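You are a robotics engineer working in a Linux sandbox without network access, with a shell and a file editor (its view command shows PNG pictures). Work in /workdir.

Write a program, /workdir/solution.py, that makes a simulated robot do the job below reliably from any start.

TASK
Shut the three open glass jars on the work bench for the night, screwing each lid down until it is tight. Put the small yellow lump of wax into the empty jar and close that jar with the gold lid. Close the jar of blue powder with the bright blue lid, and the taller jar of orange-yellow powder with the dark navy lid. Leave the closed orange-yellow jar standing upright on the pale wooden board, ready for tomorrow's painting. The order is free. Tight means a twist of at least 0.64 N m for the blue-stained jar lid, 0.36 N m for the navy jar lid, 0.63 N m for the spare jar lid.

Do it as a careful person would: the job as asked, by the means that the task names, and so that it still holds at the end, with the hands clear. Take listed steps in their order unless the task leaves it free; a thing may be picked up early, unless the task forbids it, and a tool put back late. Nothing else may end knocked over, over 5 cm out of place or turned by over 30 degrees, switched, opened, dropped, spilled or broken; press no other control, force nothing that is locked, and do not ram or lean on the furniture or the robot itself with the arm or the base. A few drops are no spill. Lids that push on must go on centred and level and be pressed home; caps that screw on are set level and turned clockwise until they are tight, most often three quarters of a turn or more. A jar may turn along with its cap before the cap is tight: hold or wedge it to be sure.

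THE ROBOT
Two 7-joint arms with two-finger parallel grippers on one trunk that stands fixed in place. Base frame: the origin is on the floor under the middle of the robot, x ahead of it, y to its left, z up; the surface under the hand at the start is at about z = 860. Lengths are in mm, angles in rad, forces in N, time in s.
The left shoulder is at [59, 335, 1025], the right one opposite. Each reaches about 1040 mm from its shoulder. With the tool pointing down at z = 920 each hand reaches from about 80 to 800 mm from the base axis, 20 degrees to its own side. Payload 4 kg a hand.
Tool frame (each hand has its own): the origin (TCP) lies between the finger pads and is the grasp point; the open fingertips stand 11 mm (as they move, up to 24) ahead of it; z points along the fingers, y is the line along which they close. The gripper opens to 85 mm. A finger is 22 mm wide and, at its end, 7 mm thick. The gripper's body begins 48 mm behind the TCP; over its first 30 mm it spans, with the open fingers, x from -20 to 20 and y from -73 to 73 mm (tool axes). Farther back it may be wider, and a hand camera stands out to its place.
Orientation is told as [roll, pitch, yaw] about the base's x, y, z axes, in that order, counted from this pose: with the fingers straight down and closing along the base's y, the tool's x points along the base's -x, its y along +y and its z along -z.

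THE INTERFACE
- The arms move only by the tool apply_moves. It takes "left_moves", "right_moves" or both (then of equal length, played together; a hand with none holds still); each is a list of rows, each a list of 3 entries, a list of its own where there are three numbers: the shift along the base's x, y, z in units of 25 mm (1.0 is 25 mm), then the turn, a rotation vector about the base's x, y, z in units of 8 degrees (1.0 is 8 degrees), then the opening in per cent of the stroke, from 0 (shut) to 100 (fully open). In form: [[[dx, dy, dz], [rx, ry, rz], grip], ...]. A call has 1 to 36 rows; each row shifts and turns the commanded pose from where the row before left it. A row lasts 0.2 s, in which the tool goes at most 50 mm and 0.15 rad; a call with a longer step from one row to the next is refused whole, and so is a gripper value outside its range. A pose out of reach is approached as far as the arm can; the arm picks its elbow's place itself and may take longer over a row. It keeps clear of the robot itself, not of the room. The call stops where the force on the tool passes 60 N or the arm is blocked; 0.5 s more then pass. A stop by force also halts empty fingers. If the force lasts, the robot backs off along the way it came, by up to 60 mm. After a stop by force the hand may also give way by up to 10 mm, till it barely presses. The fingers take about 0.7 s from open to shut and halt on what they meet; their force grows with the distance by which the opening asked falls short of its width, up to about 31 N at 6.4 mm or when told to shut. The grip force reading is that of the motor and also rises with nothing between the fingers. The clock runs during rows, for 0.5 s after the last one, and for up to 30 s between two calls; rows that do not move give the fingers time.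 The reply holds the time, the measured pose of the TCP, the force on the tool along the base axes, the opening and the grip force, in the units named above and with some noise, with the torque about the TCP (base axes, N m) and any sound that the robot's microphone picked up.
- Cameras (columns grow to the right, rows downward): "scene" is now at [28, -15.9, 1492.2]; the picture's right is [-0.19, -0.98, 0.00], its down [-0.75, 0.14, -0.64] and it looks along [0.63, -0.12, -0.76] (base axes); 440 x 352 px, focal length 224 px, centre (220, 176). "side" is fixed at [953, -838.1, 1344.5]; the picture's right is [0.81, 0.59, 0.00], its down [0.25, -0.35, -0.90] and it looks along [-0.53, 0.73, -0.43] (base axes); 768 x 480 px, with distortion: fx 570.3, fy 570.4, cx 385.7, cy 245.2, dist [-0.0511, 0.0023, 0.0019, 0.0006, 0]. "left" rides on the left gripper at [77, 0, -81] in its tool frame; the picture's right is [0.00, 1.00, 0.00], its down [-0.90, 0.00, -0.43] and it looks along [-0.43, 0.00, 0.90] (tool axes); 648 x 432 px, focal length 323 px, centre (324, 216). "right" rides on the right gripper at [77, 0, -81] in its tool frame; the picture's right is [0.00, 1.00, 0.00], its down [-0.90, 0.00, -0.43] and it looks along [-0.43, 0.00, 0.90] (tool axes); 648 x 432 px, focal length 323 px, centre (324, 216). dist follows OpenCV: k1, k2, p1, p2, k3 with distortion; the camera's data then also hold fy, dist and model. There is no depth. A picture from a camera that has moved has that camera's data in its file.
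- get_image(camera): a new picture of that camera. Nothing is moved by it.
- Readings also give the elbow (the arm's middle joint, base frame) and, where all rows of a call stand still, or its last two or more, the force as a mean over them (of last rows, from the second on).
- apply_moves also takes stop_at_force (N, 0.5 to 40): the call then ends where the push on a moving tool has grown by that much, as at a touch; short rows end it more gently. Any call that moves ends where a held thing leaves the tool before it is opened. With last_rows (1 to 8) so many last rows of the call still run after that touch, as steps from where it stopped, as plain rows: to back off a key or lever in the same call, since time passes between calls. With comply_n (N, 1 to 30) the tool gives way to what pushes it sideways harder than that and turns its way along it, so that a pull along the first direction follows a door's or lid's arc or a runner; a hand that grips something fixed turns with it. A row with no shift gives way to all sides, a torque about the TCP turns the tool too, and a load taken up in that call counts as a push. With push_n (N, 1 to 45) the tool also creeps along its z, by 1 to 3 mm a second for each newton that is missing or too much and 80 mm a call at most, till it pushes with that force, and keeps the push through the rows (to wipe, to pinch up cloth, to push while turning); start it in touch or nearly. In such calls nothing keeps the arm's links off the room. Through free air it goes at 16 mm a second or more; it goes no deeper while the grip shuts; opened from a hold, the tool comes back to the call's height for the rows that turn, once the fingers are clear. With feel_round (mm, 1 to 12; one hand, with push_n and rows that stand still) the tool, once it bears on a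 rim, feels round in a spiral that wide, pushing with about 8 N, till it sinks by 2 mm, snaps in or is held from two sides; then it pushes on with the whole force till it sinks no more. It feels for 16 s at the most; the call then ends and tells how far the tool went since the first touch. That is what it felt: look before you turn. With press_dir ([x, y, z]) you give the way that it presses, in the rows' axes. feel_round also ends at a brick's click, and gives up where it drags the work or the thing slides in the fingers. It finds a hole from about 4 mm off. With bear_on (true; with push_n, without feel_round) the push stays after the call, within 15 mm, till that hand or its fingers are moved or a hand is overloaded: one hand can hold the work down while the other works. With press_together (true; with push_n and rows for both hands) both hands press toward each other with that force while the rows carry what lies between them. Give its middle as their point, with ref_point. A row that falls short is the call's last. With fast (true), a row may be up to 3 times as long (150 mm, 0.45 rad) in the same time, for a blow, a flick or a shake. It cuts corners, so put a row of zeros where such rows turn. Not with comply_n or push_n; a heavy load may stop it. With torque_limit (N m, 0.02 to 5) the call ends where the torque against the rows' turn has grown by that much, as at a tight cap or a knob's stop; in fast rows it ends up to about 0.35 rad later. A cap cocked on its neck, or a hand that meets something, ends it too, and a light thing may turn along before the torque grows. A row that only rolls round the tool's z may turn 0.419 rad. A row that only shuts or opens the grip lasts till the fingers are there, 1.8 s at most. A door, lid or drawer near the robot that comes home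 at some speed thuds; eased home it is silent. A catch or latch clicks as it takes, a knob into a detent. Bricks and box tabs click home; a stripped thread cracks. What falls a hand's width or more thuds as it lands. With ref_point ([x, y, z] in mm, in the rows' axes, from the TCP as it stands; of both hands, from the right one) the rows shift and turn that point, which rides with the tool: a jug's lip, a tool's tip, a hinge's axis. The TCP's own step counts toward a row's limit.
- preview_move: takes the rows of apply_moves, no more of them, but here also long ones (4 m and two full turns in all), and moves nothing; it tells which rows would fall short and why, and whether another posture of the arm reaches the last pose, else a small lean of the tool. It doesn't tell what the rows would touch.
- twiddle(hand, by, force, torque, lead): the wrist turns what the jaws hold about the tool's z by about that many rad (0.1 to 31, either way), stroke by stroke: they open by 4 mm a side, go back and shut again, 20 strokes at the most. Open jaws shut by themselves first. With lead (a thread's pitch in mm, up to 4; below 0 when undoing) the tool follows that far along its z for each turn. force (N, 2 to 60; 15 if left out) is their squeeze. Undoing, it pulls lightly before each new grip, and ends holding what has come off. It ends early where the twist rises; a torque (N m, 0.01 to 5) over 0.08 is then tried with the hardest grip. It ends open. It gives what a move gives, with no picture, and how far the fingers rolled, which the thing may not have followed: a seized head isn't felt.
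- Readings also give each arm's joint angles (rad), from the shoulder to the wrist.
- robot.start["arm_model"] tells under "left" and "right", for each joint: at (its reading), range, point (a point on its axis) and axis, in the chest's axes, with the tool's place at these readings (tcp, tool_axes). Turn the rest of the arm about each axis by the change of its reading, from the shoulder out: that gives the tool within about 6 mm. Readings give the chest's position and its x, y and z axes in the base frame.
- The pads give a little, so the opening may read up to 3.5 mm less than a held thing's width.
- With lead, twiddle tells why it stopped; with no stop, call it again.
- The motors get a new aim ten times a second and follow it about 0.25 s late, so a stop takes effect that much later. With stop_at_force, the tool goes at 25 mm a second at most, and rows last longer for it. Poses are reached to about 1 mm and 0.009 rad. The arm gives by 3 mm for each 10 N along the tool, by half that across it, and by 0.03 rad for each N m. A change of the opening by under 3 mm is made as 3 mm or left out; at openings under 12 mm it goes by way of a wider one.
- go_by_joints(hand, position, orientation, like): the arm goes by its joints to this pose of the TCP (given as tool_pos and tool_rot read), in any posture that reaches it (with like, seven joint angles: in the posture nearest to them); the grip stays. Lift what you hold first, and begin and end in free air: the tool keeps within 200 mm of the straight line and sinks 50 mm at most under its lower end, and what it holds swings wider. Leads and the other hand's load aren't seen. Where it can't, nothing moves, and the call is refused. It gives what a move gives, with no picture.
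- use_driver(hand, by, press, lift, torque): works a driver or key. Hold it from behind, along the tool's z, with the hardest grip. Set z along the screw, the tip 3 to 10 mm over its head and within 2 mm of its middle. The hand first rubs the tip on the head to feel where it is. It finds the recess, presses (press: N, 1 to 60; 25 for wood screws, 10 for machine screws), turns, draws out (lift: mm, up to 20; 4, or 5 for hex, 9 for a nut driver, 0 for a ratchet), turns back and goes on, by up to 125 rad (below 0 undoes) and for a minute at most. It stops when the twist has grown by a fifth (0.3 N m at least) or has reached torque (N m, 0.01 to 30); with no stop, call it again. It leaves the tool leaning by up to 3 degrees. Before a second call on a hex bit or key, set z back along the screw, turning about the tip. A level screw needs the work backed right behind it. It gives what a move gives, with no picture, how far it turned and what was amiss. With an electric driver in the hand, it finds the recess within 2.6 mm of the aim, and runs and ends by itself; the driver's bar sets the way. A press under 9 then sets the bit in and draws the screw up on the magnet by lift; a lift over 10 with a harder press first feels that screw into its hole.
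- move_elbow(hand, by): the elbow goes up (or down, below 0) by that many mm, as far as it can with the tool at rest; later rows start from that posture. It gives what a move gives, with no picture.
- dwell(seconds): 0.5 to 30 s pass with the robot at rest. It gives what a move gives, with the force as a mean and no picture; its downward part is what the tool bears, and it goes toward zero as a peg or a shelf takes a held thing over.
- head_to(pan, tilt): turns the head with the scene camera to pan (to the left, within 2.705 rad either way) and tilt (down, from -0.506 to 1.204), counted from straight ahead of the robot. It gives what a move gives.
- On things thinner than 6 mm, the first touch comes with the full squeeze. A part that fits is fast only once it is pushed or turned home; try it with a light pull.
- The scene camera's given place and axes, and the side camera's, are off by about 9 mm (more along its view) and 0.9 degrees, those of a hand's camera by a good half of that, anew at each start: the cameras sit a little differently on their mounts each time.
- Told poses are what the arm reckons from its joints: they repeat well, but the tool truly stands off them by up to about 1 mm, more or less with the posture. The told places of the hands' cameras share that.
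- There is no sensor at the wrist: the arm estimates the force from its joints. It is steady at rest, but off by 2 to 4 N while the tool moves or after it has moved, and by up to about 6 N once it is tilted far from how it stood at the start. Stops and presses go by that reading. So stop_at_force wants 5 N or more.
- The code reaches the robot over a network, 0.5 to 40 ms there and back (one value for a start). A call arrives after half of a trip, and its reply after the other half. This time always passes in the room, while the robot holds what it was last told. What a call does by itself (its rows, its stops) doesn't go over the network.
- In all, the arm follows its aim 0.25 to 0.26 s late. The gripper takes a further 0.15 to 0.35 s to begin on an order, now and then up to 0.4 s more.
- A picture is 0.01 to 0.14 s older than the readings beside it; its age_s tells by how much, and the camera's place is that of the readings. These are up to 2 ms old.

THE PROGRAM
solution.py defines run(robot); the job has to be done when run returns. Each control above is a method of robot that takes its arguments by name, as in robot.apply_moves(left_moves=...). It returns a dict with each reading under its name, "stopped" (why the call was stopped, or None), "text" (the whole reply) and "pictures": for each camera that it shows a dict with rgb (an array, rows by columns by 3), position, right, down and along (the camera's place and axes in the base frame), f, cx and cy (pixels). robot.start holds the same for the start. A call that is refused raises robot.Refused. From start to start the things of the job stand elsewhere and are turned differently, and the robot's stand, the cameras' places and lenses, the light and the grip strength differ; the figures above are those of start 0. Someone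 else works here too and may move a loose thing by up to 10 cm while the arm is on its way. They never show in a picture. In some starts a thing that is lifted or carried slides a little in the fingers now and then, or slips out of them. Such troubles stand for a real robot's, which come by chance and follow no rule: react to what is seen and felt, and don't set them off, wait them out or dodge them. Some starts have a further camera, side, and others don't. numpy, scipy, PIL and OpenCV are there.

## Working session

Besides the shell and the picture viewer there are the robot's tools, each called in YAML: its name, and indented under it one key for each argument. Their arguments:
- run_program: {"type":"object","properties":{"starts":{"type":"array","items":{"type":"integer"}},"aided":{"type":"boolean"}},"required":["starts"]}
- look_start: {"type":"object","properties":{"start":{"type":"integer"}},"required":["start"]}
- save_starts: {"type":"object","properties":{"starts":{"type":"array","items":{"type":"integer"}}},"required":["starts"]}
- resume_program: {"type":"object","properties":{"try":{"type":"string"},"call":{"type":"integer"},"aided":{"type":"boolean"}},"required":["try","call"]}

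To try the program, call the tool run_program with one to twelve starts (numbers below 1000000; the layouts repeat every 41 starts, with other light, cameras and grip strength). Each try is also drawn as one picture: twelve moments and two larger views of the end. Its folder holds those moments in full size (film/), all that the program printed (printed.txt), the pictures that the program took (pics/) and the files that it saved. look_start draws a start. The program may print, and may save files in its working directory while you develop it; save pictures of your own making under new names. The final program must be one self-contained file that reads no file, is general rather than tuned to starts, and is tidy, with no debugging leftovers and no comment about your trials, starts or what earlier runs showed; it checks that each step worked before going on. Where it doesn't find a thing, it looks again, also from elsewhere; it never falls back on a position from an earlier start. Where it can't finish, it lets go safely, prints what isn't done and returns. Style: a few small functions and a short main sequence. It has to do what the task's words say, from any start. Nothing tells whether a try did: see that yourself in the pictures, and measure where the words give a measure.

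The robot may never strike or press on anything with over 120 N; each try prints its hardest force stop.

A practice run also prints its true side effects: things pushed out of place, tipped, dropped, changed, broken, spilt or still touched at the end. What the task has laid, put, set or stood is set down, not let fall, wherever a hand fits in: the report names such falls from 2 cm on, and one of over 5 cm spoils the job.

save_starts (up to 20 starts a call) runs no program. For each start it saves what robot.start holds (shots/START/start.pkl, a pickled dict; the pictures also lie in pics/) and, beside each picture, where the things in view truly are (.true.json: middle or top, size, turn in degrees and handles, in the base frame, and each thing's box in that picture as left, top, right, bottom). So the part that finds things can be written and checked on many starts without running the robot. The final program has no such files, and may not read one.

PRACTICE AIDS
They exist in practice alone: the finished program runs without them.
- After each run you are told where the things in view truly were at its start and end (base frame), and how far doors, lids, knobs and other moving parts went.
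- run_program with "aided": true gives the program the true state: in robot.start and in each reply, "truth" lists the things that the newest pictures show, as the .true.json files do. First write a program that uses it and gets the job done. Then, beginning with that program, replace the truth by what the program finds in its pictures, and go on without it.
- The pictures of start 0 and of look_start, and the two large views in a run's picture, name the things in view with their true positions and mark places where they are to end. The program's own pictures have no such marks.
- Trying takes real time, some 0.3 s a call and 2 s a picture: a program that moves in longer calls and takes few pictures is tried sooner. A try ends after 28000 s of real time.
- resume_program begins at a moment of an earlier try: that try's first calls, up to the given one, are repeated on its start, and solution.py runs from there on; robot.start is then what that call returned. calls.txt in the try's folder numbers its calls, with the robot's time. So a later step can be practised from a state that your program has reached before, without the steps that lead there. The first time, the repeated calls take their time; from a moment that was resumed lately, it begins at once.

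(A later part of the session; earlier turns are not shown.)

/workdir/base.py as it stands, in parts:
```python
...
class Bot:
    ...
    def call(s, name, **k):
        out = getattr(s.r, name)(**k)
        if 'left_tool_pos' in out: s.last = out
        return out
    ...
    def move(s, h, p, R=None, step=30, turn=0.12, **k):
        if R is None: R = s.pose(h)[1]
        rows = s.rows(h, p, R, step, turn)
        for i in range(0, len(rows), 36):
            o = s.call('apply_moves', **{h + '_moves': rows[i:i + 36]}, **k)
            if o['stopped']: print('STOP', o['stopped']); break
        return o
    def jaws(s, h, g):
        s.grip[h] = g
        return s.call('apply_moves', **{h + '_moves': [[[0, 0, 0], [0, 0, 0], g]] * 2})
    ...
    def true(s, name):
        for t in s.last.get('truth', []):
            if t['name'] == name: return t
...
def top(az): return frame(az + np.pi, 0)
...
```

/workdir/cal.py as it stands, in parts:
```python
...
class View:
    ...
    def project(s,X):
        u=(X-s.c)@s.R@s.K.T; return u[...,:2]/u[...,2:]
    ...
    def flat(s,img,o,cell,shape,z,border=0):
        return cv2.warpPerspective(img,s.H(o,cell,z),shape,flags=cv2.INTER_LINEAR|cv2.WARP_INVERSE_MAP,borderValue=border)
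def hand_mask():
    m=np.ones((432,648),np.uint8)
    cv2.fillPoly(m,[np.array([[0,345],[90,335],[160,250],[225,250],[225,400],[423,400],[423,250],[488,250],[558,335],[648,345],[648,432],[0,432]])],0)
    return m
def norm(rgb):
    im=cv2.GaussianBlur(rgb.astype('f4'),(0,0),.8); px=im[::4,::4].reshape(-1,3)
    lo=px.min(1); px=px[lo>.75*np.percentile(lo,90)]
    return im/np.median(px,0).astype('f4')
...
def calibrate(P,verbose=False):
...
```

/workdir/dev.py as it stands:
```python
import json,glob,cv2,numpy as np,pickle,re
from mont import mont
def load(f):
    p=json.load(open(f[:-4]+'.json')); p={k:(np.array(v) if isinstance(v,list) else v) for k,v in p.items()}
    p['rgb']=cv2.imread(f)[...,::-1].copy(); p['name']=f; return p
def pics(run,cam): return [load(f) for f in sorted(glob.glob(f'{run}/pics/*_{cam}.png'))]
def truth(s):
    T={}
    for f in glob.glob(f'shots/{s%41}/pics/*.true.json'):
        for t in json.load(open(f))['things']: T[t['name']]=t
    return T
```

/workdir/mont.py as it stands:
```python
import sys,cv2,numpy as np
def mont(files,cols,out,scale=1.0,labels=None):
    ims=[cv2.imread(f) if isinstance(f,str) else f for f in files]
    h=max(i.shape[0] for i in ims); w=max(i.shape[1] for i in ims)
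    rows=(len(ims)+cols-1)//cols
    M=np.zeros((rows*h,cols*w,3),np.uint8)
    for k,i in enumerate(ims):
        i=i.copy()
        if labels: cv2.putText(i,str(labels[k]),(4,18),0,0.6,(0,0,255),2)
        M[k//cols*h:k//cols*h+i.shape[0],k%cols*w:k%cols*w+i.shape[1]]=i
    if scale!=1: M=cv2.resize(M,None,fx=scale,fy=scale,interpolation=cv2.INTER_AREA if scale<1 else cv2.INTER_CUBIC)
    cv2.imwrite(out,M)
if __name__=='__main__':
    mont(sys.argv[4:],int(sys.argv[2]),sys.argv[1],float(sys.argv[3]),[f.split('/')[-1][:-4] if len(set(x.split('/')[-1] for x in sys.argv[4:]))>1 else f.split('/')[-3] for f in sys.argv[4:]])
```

run_program:
  starts: [164]
  aided: true

```text
start 164: the program ran to its end; ended at 36 s after 9 calls; force stops 0; side effects: spare jar is still touched; spare jar/cap is still touched; picture: runs/017_start164/film.png
truly, at the start (base frame, mm): wax lump middle [580.0, -327.0, 865.0], turned 104.0 degrees; spare jar middle [407.0, 74.0, 903.0], turned 94.0 degrees; blue pigment jar middle [758.0, 269.0, 903.0], turned -118.0 degrees; ochre pigment jar middle [679.0, 103.0, 918.0], turned 159.0 degrees; birch painting panel middle [442.0, -428.0, 869.0], turned 162.0 degrees; spare jar lid middle [430.0, 250.0, 865.0], turned -90.0 degrees; blue-stained jar lid middle [530.0, 300.0, 865.0], turned -90.0 degrees; navy jar lid middle [490.0, 0.0, 865.0], turned -90.0 degrees; pigment spoon middle [650.0, 375.0, 867.0], turned 5.0 degrees; white tissue middle [647.0, -124.0, 861.0], its own corners [[618.0, -50.0, 861.0], [577.0, -162.0, 860.0], [675.0, -198.0, 860.0], [716.0, -86.0, 862.0]], 100% lying open; lilac tissue middle [649.0, -103.0, 860.0], its own corners [[627.0, -26.0, 860.0], [576.0, -135.0, 860.0],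 [671.0, -179.0, 860.0], [722.0, -71.0, 860.0]], 100% lying open
truly, at the end (base frame, mm): wax lump middle [580.0, -327.0, 865.0], turned 104.0 degrees; spare jar middle [407.0, 74.0, 903.0], turned 94.0 degrees; blue pigment jar middle [758.0, 269.0, 903.0], turned -118.0 degrees; ochre pigment jar middle [679.0, 103.0, 918.0], turned 159.0 degrees; birch painting panel middle [442.0, -428.0, 869.0], turned 162.0 degrees; spare jar lid middle [430.0, 250.0, 865.0], turned -90.0 degrees; blue-stained jar lid middle [530.0, 300.0, 865.0], turned -90.0 degrees; navy jar lid middle [490.0, 0.0, 865.0], turned -90.0 degrees; pigment spoon middle [650.0, 375.0, 867.0], turned 5.0 degrees; pencil middle [671.0, -42.0, 863.0], turned 157.0 degrees; lilac tissue middle [649.0, -103.0, 860.0], its own corners [[627.0, -26.0, 860.0], [576.0, -135.0, 860.0], [671.0, -179.0, 860.0], [722.0, -71.0, 860.0]], 100% lying open; white tissue middle [647.0, -124.0, 861.0], its own corners [[618.0, -50.0, 861.0], [577.0, -162.0, 860.0], [675.0, -198.0, 860.0], [716.0, -86.0, 862.0]], 100% lying open; granite grinding slab middle [665.0, 535.0, 870.0], turned -87.0 degrees; typed paper slip middle [780.0, 109.0, 860.0], its own corners [[784.0, 126.0, 860.0], [771.0, 95.0, 860.0], [776.0, 93.0, 860.0], [789.0, 124.0, 860.0]], 100% lying open; weighing dish middle [450.0, 690.0, 875.0], turned -90.0 degrees; wide bristle brush middle [857.0, 150.0, 865.0], turned -83.0 degrees
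ik [ 0.21  0.15  0.    1.48 -0.    1.5  -1.52]
a 11.4 ([407.0, 74.0, 903.0], 94.0) 85.3 [357.5, -116.6, 1173.3] [-0.33, -0.2, -0.09] [-2.0, 2.2, 1.0] None
ik [ 0.1   0.33  0.    2.45  1.31 -1.23 -0.36]
b 22.0 ([407.0, 74.0, 903.0], 94.0) 85.3 [384.2, -12.7, 1059.6] [-0.42, -0.22, -0.48] [-0.9, 1.6, 1.7] None
c 23.7 ([407.0, 74.0, 903.0], 94.0) 85.3 [388.2, 6.5, 922.2] [-0.74, -0.13, -0.91] [-2.8, 2.6, 3.8] None
in 27.0 ([407.0, 74.0, 903.0], 94.0) 85.3 [406.0, 70.0, 907.2] [-0.59, -0.27, -0.7] [-1.7, 2.4, 2.7] None
shut 28.9 ([407.0, 74.0, 903.0], 94.0) 66.4 [405.9, 69.9, 907.2] [-0.59, -0.26, -0.7] [-1.8, 2.2, 2.7] None
l 30.8 ([407.0, 74.0, 903.0], 94.0) 66.4 [405.8, 69.8, 907.2] [-0.57, -0.25, -0.69] [-1.9, 1.9, 3.0] None
l 32.1 ([407.0, 74.0, 903.0], 94.0) 66.4 [405.8, 69.8, 907.2] [-0.58, -0.26, -0.68] [-2.0, 1.9, 2.9] None
l 34.2 ([407.0, 74.0, 903.0], 94.0) 66.4 [405.8, 69.8, 907.2] [-0.59, -0.27, -0.69] [-1.9, 2.1, 2.7] None
l 35.7 ([407.0, 74.0, 903.0], 94.0) 66.4 [405.8, 69.8, 907.2] [-0.6, -0.27, -0.68] [-1.8, 2.0, 2.8] None
```

```bash
cd /workdir; cat > e8.py <<'EOF'
def run(robot):
    b = Bot(robot); rad = np.radians
    b.grip = {'left': 0, 'right': 0}
    J = np.array([407, 74, 860.]); L = np.array([430, 250, 860.]); Z = np.array([0, 0, 1.])
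    H = rad(75)
    def st(tag):
        l = b.last; t = b.true('spare jar lid'); j = b.true('spare jar')
        print(tag, l['left_tool_pos'][2], l['left_tool_rot'][2], 'Fz', l['left_wrist_force'][2], 'T', l['left_torque'][2], l['right_torque'][2], l['left_finger_gap'], l['right_finger_gap'], t and j and (t['centre'][2], (j['yaw'] - t['yaw'] - 183) % 360, j['yaw'], j['centre']), (l['stopped'] or '')[:10])
    b.call('dwell', seconds=.5)
    b.move('left', L + 160 * Z, top(H))
    b.move('left', J + 160 * Z, top(H))
    b.move('left', J + 112 * Z, top(H), step=10); b.move('left', J + 110 * Z, top(H), step=10)
    o = b.move('left', J + 90 * Z, top(H), step=2, stop_at_force=8); st('seat')
    b.call('dwell', seconds=.5)
    def regrip(z, a):
        b.jaws('left', 85)
        b.move('left', [407, 74, z], top(H + a), turn=.14); b.move('left', [407, 74, z], top(H + a))
        b.jaws('left', 0); b.call('dwell', seconds=1); st('shut')
    regrip(961, .85)
    b.call('apply_moves', left_moves=[[[0,0,0],[0,0,-np.degrees(.1)/8],0]]*11, push_n=5); st('run')
    regrip(952, .5)
    for k in range(16):
        b.call('apply_moves', left_moves=[[[0,0,0],[0,0,-3/8],0]]+[[[0,0,0],[0,0,0],0]]*2); st('step')
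EOF
cat base.py e8.py > solution.py
```

```text
(no output)
```

resume_program:
  try: "017_start164"
  call: 9
  aided: true

```text
start 164: the program ran to its end; ended at 83 s after 34 calls; force stops 0; side effects: spare jar is still touched; spare jar/cap is still touched; picture: runs/018_start164/film.png
truly, at the start (base frame, mm): wax lump middle [580.0, -327.0, 865.0], turned 104.0 degrees; spare jar middle [407.0, 74.0, 903.0], turned 94.0 degrees; blue pigment jar middle [758.0, 269.0, 903.0], turned -118.0 degrees; ochre pigment jar middle [679.0, 103.0, 918.0], turned 159.0 degrees; birch painting panel middle [442.0, -428.0, 869.0], turned 162.0 degrees; spare jar lid middle [430.0, 250.0, 865.0], turned -90.0 degrees; blue-stained jar lid middle [530.0, 300.0, 865.0], turned -90.0 degrees; navy jar lid middle [490.0, 0.0, 865.0], turned -90.0 degrees; pigment spoon middle [650.0, 375.0, 867.0], turned 5.0 degrees; white tissue middle [647.0, -124.0, 861.0], its own corners [[618.0, -50.0, 861.0], [577.0, -162.0, 860.0], [675.0, -198.0, 860.0], [716.0, -86.0, 862.0]], 100% lying open; lilac tissue middle [649.0, -103.0, 860.0], its own corners [[627.0, -26.0, 860.0], [576.0, -135.0, 860.0], [671.0, -179.0, 860.0], [722.0, -71.0, 860.0]], 100% lying open
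truly, at the end (base frame, mm): wax lump middle [580.0, -327.0, 865.0], turned 104.0 degrees; spare jar middle [407.0, 73.0, 903.0], turned 93.0 degrees; blue pigment jar middle [758.0, 269.0, 903.0], turned -118.0 degrees; ochre pigment jar middle [679.0, 103.0, 918.0], turned 159.0 degrees; birch painting panel middle [442.0, -428.0, 869.0], turned 162.0 degrees; spare jar lid middle [406.0, 73.0, 943.0], turned -173.0 degrees; navy jar lid middle [490.0, 0.0, 865.0], turned -90.0 degrees; blue-stained jar lid middle [530.0, 300.0, 865.0], turned -90.0 degrees; pencil middle [671.0, -42.0, 863.0], turned 157.0 degrees; lilac tissue middle [649.0, -103.0, 860.0], its own corners [[627.0, -26.0, 860.0], [576.0, -135.0, 860.0], [671.0, -179.0, 860.0], [722.0, -71.0, 860.0]], 100% lying open; white tissue middle [647.0, -124.0, 861.0], its own corners [[618.0, -50.0, 861.0], [577.0, -162.0, 860.0], [675.0, -198.0, 860.0], [716.0, -86.0, 862.0]], 100% lying open; typed paper slip middle [780.0, 109.0, 860.0], its own corners [[784.0, 126.0, 860.0], [771.0, 95.0, 860.0], [776.0, 93.0, 860.0], [789.0, 124.0, 860.0]], 100% lying open; pigment spoon middle [650.0, 375.0, 867.0], turned 5.0 degrees
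STOP stopped in row 8 (left hand): the force on the tool changed by as much as was asked; the commanded pose now lies on the row's line, as far along as the tool got
seat 960.5 -1.831 Fz 1.6 T 0.0 -0.67 60.8 66.4 (946.0, 352.0, 94.0, [406.0, 74.0, 903.0]) stopped in
shut 960.5 -0.986 Fz 1.0 T 0.06 -0.68 60.5 66.4 (946.0, 352.0, 94.0, [407.0, 73.0, 903.0]) 
run 958.5 -2.084 Fz 3.2 T 0.25 -0.87 60.5 66.4 (944.0, 55.0, 94.0, [407.0, 73.0, 903.0]) 
shut 951.7 -1.332 Fz 0.4 T 0.16 -0.86 61.6 66.4 (944.0, 55.0, 94.0, [407.0, 73.0, 903.0]) 
step 951.6 -1.385 Fz 0.9 T 0.34 -1.02 61.6 66.4 (944.0, 58.0, 94.0, [407.0, 73.0, 903.0]) 
step 951.5 -1.428 Fz 0.2 T 0.44 -1.06 61.6 66.4 (944.0, 61.0, 94.0, [407.0, 74.0, 903.0]) 
step 951.4 -1.486 Fz -0.2 T 0.57 -1.17 61.6 66.4 (944.0, 64.0, 94.0, [407.0, 73.0, 903.0]) 
step 951.3 -1.534 Fz -0.2 T 0.71 -1.23 61.6 66.4 (944.0, 66.0, 93.0, [407.0, 73.0, 903.0]) 
step 951.2 -1.583 Fz -0.5 T 0.65 -1.27 61.6 66.4 (944.0, 69.0, 93.0, [407.0, 73.0, 903.0]) 
step 951.6 -1.635 Fz 0.2 T 0.54 -1.28 62.1 66.4 (944.0, 70.0, 93.0, [406.0, 73.0, 903.0]) 
step 951.8 -1.691 Fz 0.3 T 0.44 -1.23 62.1 66.4 (944.0, 70.0, 93.0, [406.0, 73.0, 903.0]) 
step 952.2 -1.742 Fz 0.2 T 0.52 -1.2 61.6 66.4 (944.0, 70.0, 93.0, [406.0, 73.0, 903.0]) 
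step 952.3 -1.799 Fz 1.0 T 0.31 -0.89 61.3 66.4 (944.0, 70.0, 94.0, [406.0, 73.0, 903.0]) 
step 952.5 -1.848 Fz 0.4 T 0.46 -0.99 60.8 66.4 (944.0, 71.0, 94.0, [406.0, 73.0, 903.0]) 
step 952.5 -1.891 Fz 0.8 T 0.66 -1.24 60.5 66.4 (944.0, 70.0, 93.0, [406.0, 73.0, 903.0]) 
step 952.5 -1.941 Fz 1.0 T 0.71 -1.3 60.5 66.4 (944.0, 73.0, 93.0, [406.0, 73.0, 903.0]) 
step 952.4 -1.992 Fz 1.6 T 0.76 -1.37 60.5 66.4 (944.0, 75.0, 93.0, [406.0, 73.0, 903.0]) 
step 952.3 -2.042 Fz 0.1 T 0.82 -1.36 60.5 66.4 (944.0, 78.0, 93.0, [406.0, 73.0, 903.0]) 
step 952.2 -2.098 Fz 0.6 T 0.85 -1.41 60.5 66.4 (943.0, 81.0, 93.0, [406.0, 73.0, 903.0]) 
step 952.1 -2.151 Fz 0.3 T 0.92 -1.37 60.8 66.4 (943.0, 83.0, 93.0, [407.0, 73.0, 903.0])
```

```bash
cd /workdir; ls runs/004_start0/pics/*.png | tr '\n' ' '; python mont.py v/a.png 4 0.7 $(ls runs/004_start0/pics/*.png | grep -v 000_ | grep -v side)
```

```text
runs/004_start0/pics/000_left.png runs/004_start0/pics/000_right.png runs/004_start0/pics/000_scene.png runs/004_start0/pics/000_side.png runs/004_start0/pics/004_right.png runs/004_start0/pics/006_right.png runs/004_start0/pics/009_right.png runs/004_start0/pics/012_left.png runs/004_start0/pics/014_left.png runs/004_start0/pics/016_left.png runs/004_start0/pics/019_left.png runs/004_start0/pics/021_left.png runs/004_start0/pics/023_left.png runs/004_start0/pics/024_right.png runs/004_start0/pics/026_left.png runs/004_start0/pics/028_right.png runs/004_start0/pics/036_left.png runs/004_start0/pics/037_right.png runs/004_start0/pics/038_side.png 
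```

View /workdir/v/a.png

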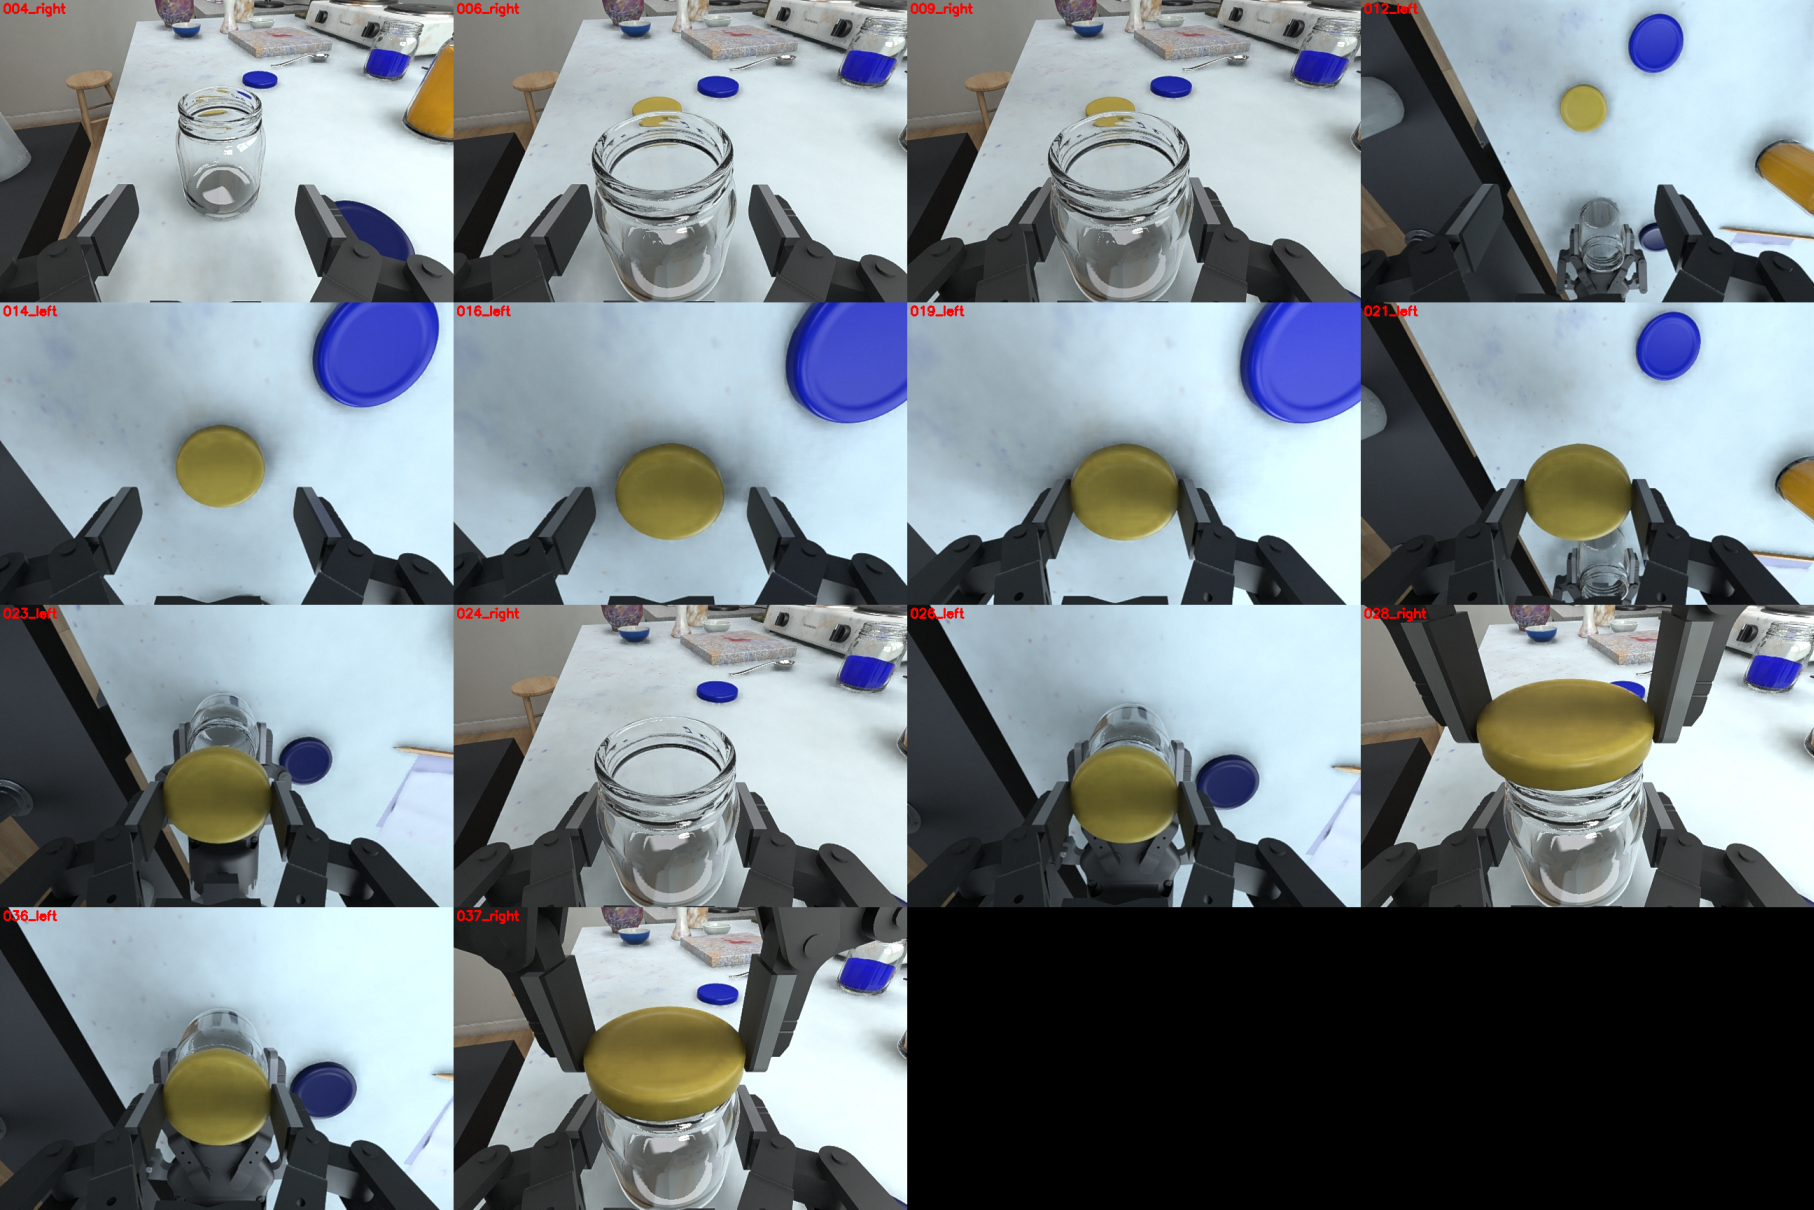

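```bash
cd /workdir; cat > g.py <<'EOF'
from cal import *
import os
runs=[f'runs/008_start{s}' for s in (4,5,7,21)]+[f'runs/013_start{s}' for s in (1,2,6,13,16,27)]
D={}
for r in runs:
    s=int(r.split('start')[1]); V=[]
    for h in ('left','right'):
        P=pics(r,h); m=calibrate(P); V+=[View(p,m) for p in P]
    D[s]=V
pickle.dump(D,open('v/D.pkl','wb'))
C={}
for s,V in D.items():
    T=truth(s)
    for v in V:
        n=norm(v.rgb); hsv=cv2.cvtColor(n,cv2.COLOR_RGB2HSV); hm=hand_mask()
        for name,dz in (('spare jar lid',5),('blue-stained jar lid',5),('navy jar lid',5),('wax lump',2),('birch painting panel',9),('blue pigment jar',-18),('ochre pigment jar',-10)):
            c=np.array(T[name]['centre'])+[0,0,dz]; u=v.project(c).round().astype(int)
            if (c-v.c)@v.R[:,2]>0 and 10<u[0]<638 and 10<u[1]<420 and hm[u[1],u[0]]:
                k=1 if 'wax' in name else 5
                C.setdefault(name,[]).append(np.median(hsv[u[1]-k:u[1]+k+1,u[0]-k:u[0]+k+1].reshape(-1,3),0))
for n,c in C.items():
    print(n,len(c)); print(np.percentile(c,[2,10,50,90,98],axis=0).T.round(2).tolist())
out=[]
for s in (13,2,5):
  for name,H in (('spare jar',86),('blue pigment jar',86),('ochre pigment jar',116)):
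    c=np.array(truth(s)[name]['centre']); c[2]=860+H; k=0
    for v in sorted(D[s],key=lambda v:np.linalg.norm(v.c-c)):
        u=v.project(c)
        if (c-v.c)@v.R[:,2]>0 and 40<u[0]<608 and 40<u[1]<260 and k<3:
            im=v.flat(v.rgb,c[:2]-50,.5,(200,200),c[2])[...,::-1].copy(); k+=1
            for a in range(0,360,30): cv2.circle(im,(int(100+54*np.cos(np.radians(a))),int(100+54*np.sin(np.radians(a)))),1,(0,0,255),-1)
            out.append(im)
mont(out,9,'v/a.png')
EOF
python g.py
```

```text
spare jar lid 52
[[42.52, 43.02, 44.02, 44.53, 44.87], [0.5, 0.53, 0.61, 0.63, 0.64], [0.85, 0.86, 0.89, 0.95, 0.97]]
blue-stained jar lid 48
[[235.16, 235.33, 236.15, 238.2, 238.58], [0.56, 0.66, 0.83, 0.87, 0.88], [0.74, 0.75, 0.79, 0.84, 0.87]]
navy jar lid 84
[[233.06, 233.4, 235.29, 239.29, 241.49], [0.31, 0.37, 0.61, 0.74, 0.76], [0.36, 0.37, 0.41, 0.48, 0.51]]
wax lump 65
[[47.61, 48.21, 49.24, 50.51, 51.81], [0.33, 0.35, 0.41, 0.45, 0.46], [0.73, 0.79, 0.87, 0.93, 0.96]]
blue pigment jar 48
[[238.87, 239.25, 240.57, 241.12, 241.73], [0.32, 0.36, 0.78, 0.84, 0.97], [0.69, 0.72, 0.82, 0.86, 0.89]]
ochre pigment jar 71
[[27.14, 32.36, 35.24, 36.81, 37.25], [0.4, 0.65, 0.79, 0.88, 0.89], [0.68, 0.75, 0.83, 0.96, 1.04]]
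birch painting panel 47
[[28.59, 29.94, 30.7, 32.07, 36.52], [0.16, 0.22, 0.29, 0.32, 0.34], [1.06, 1.07, 1.13, 1.17, 1.22]]
```

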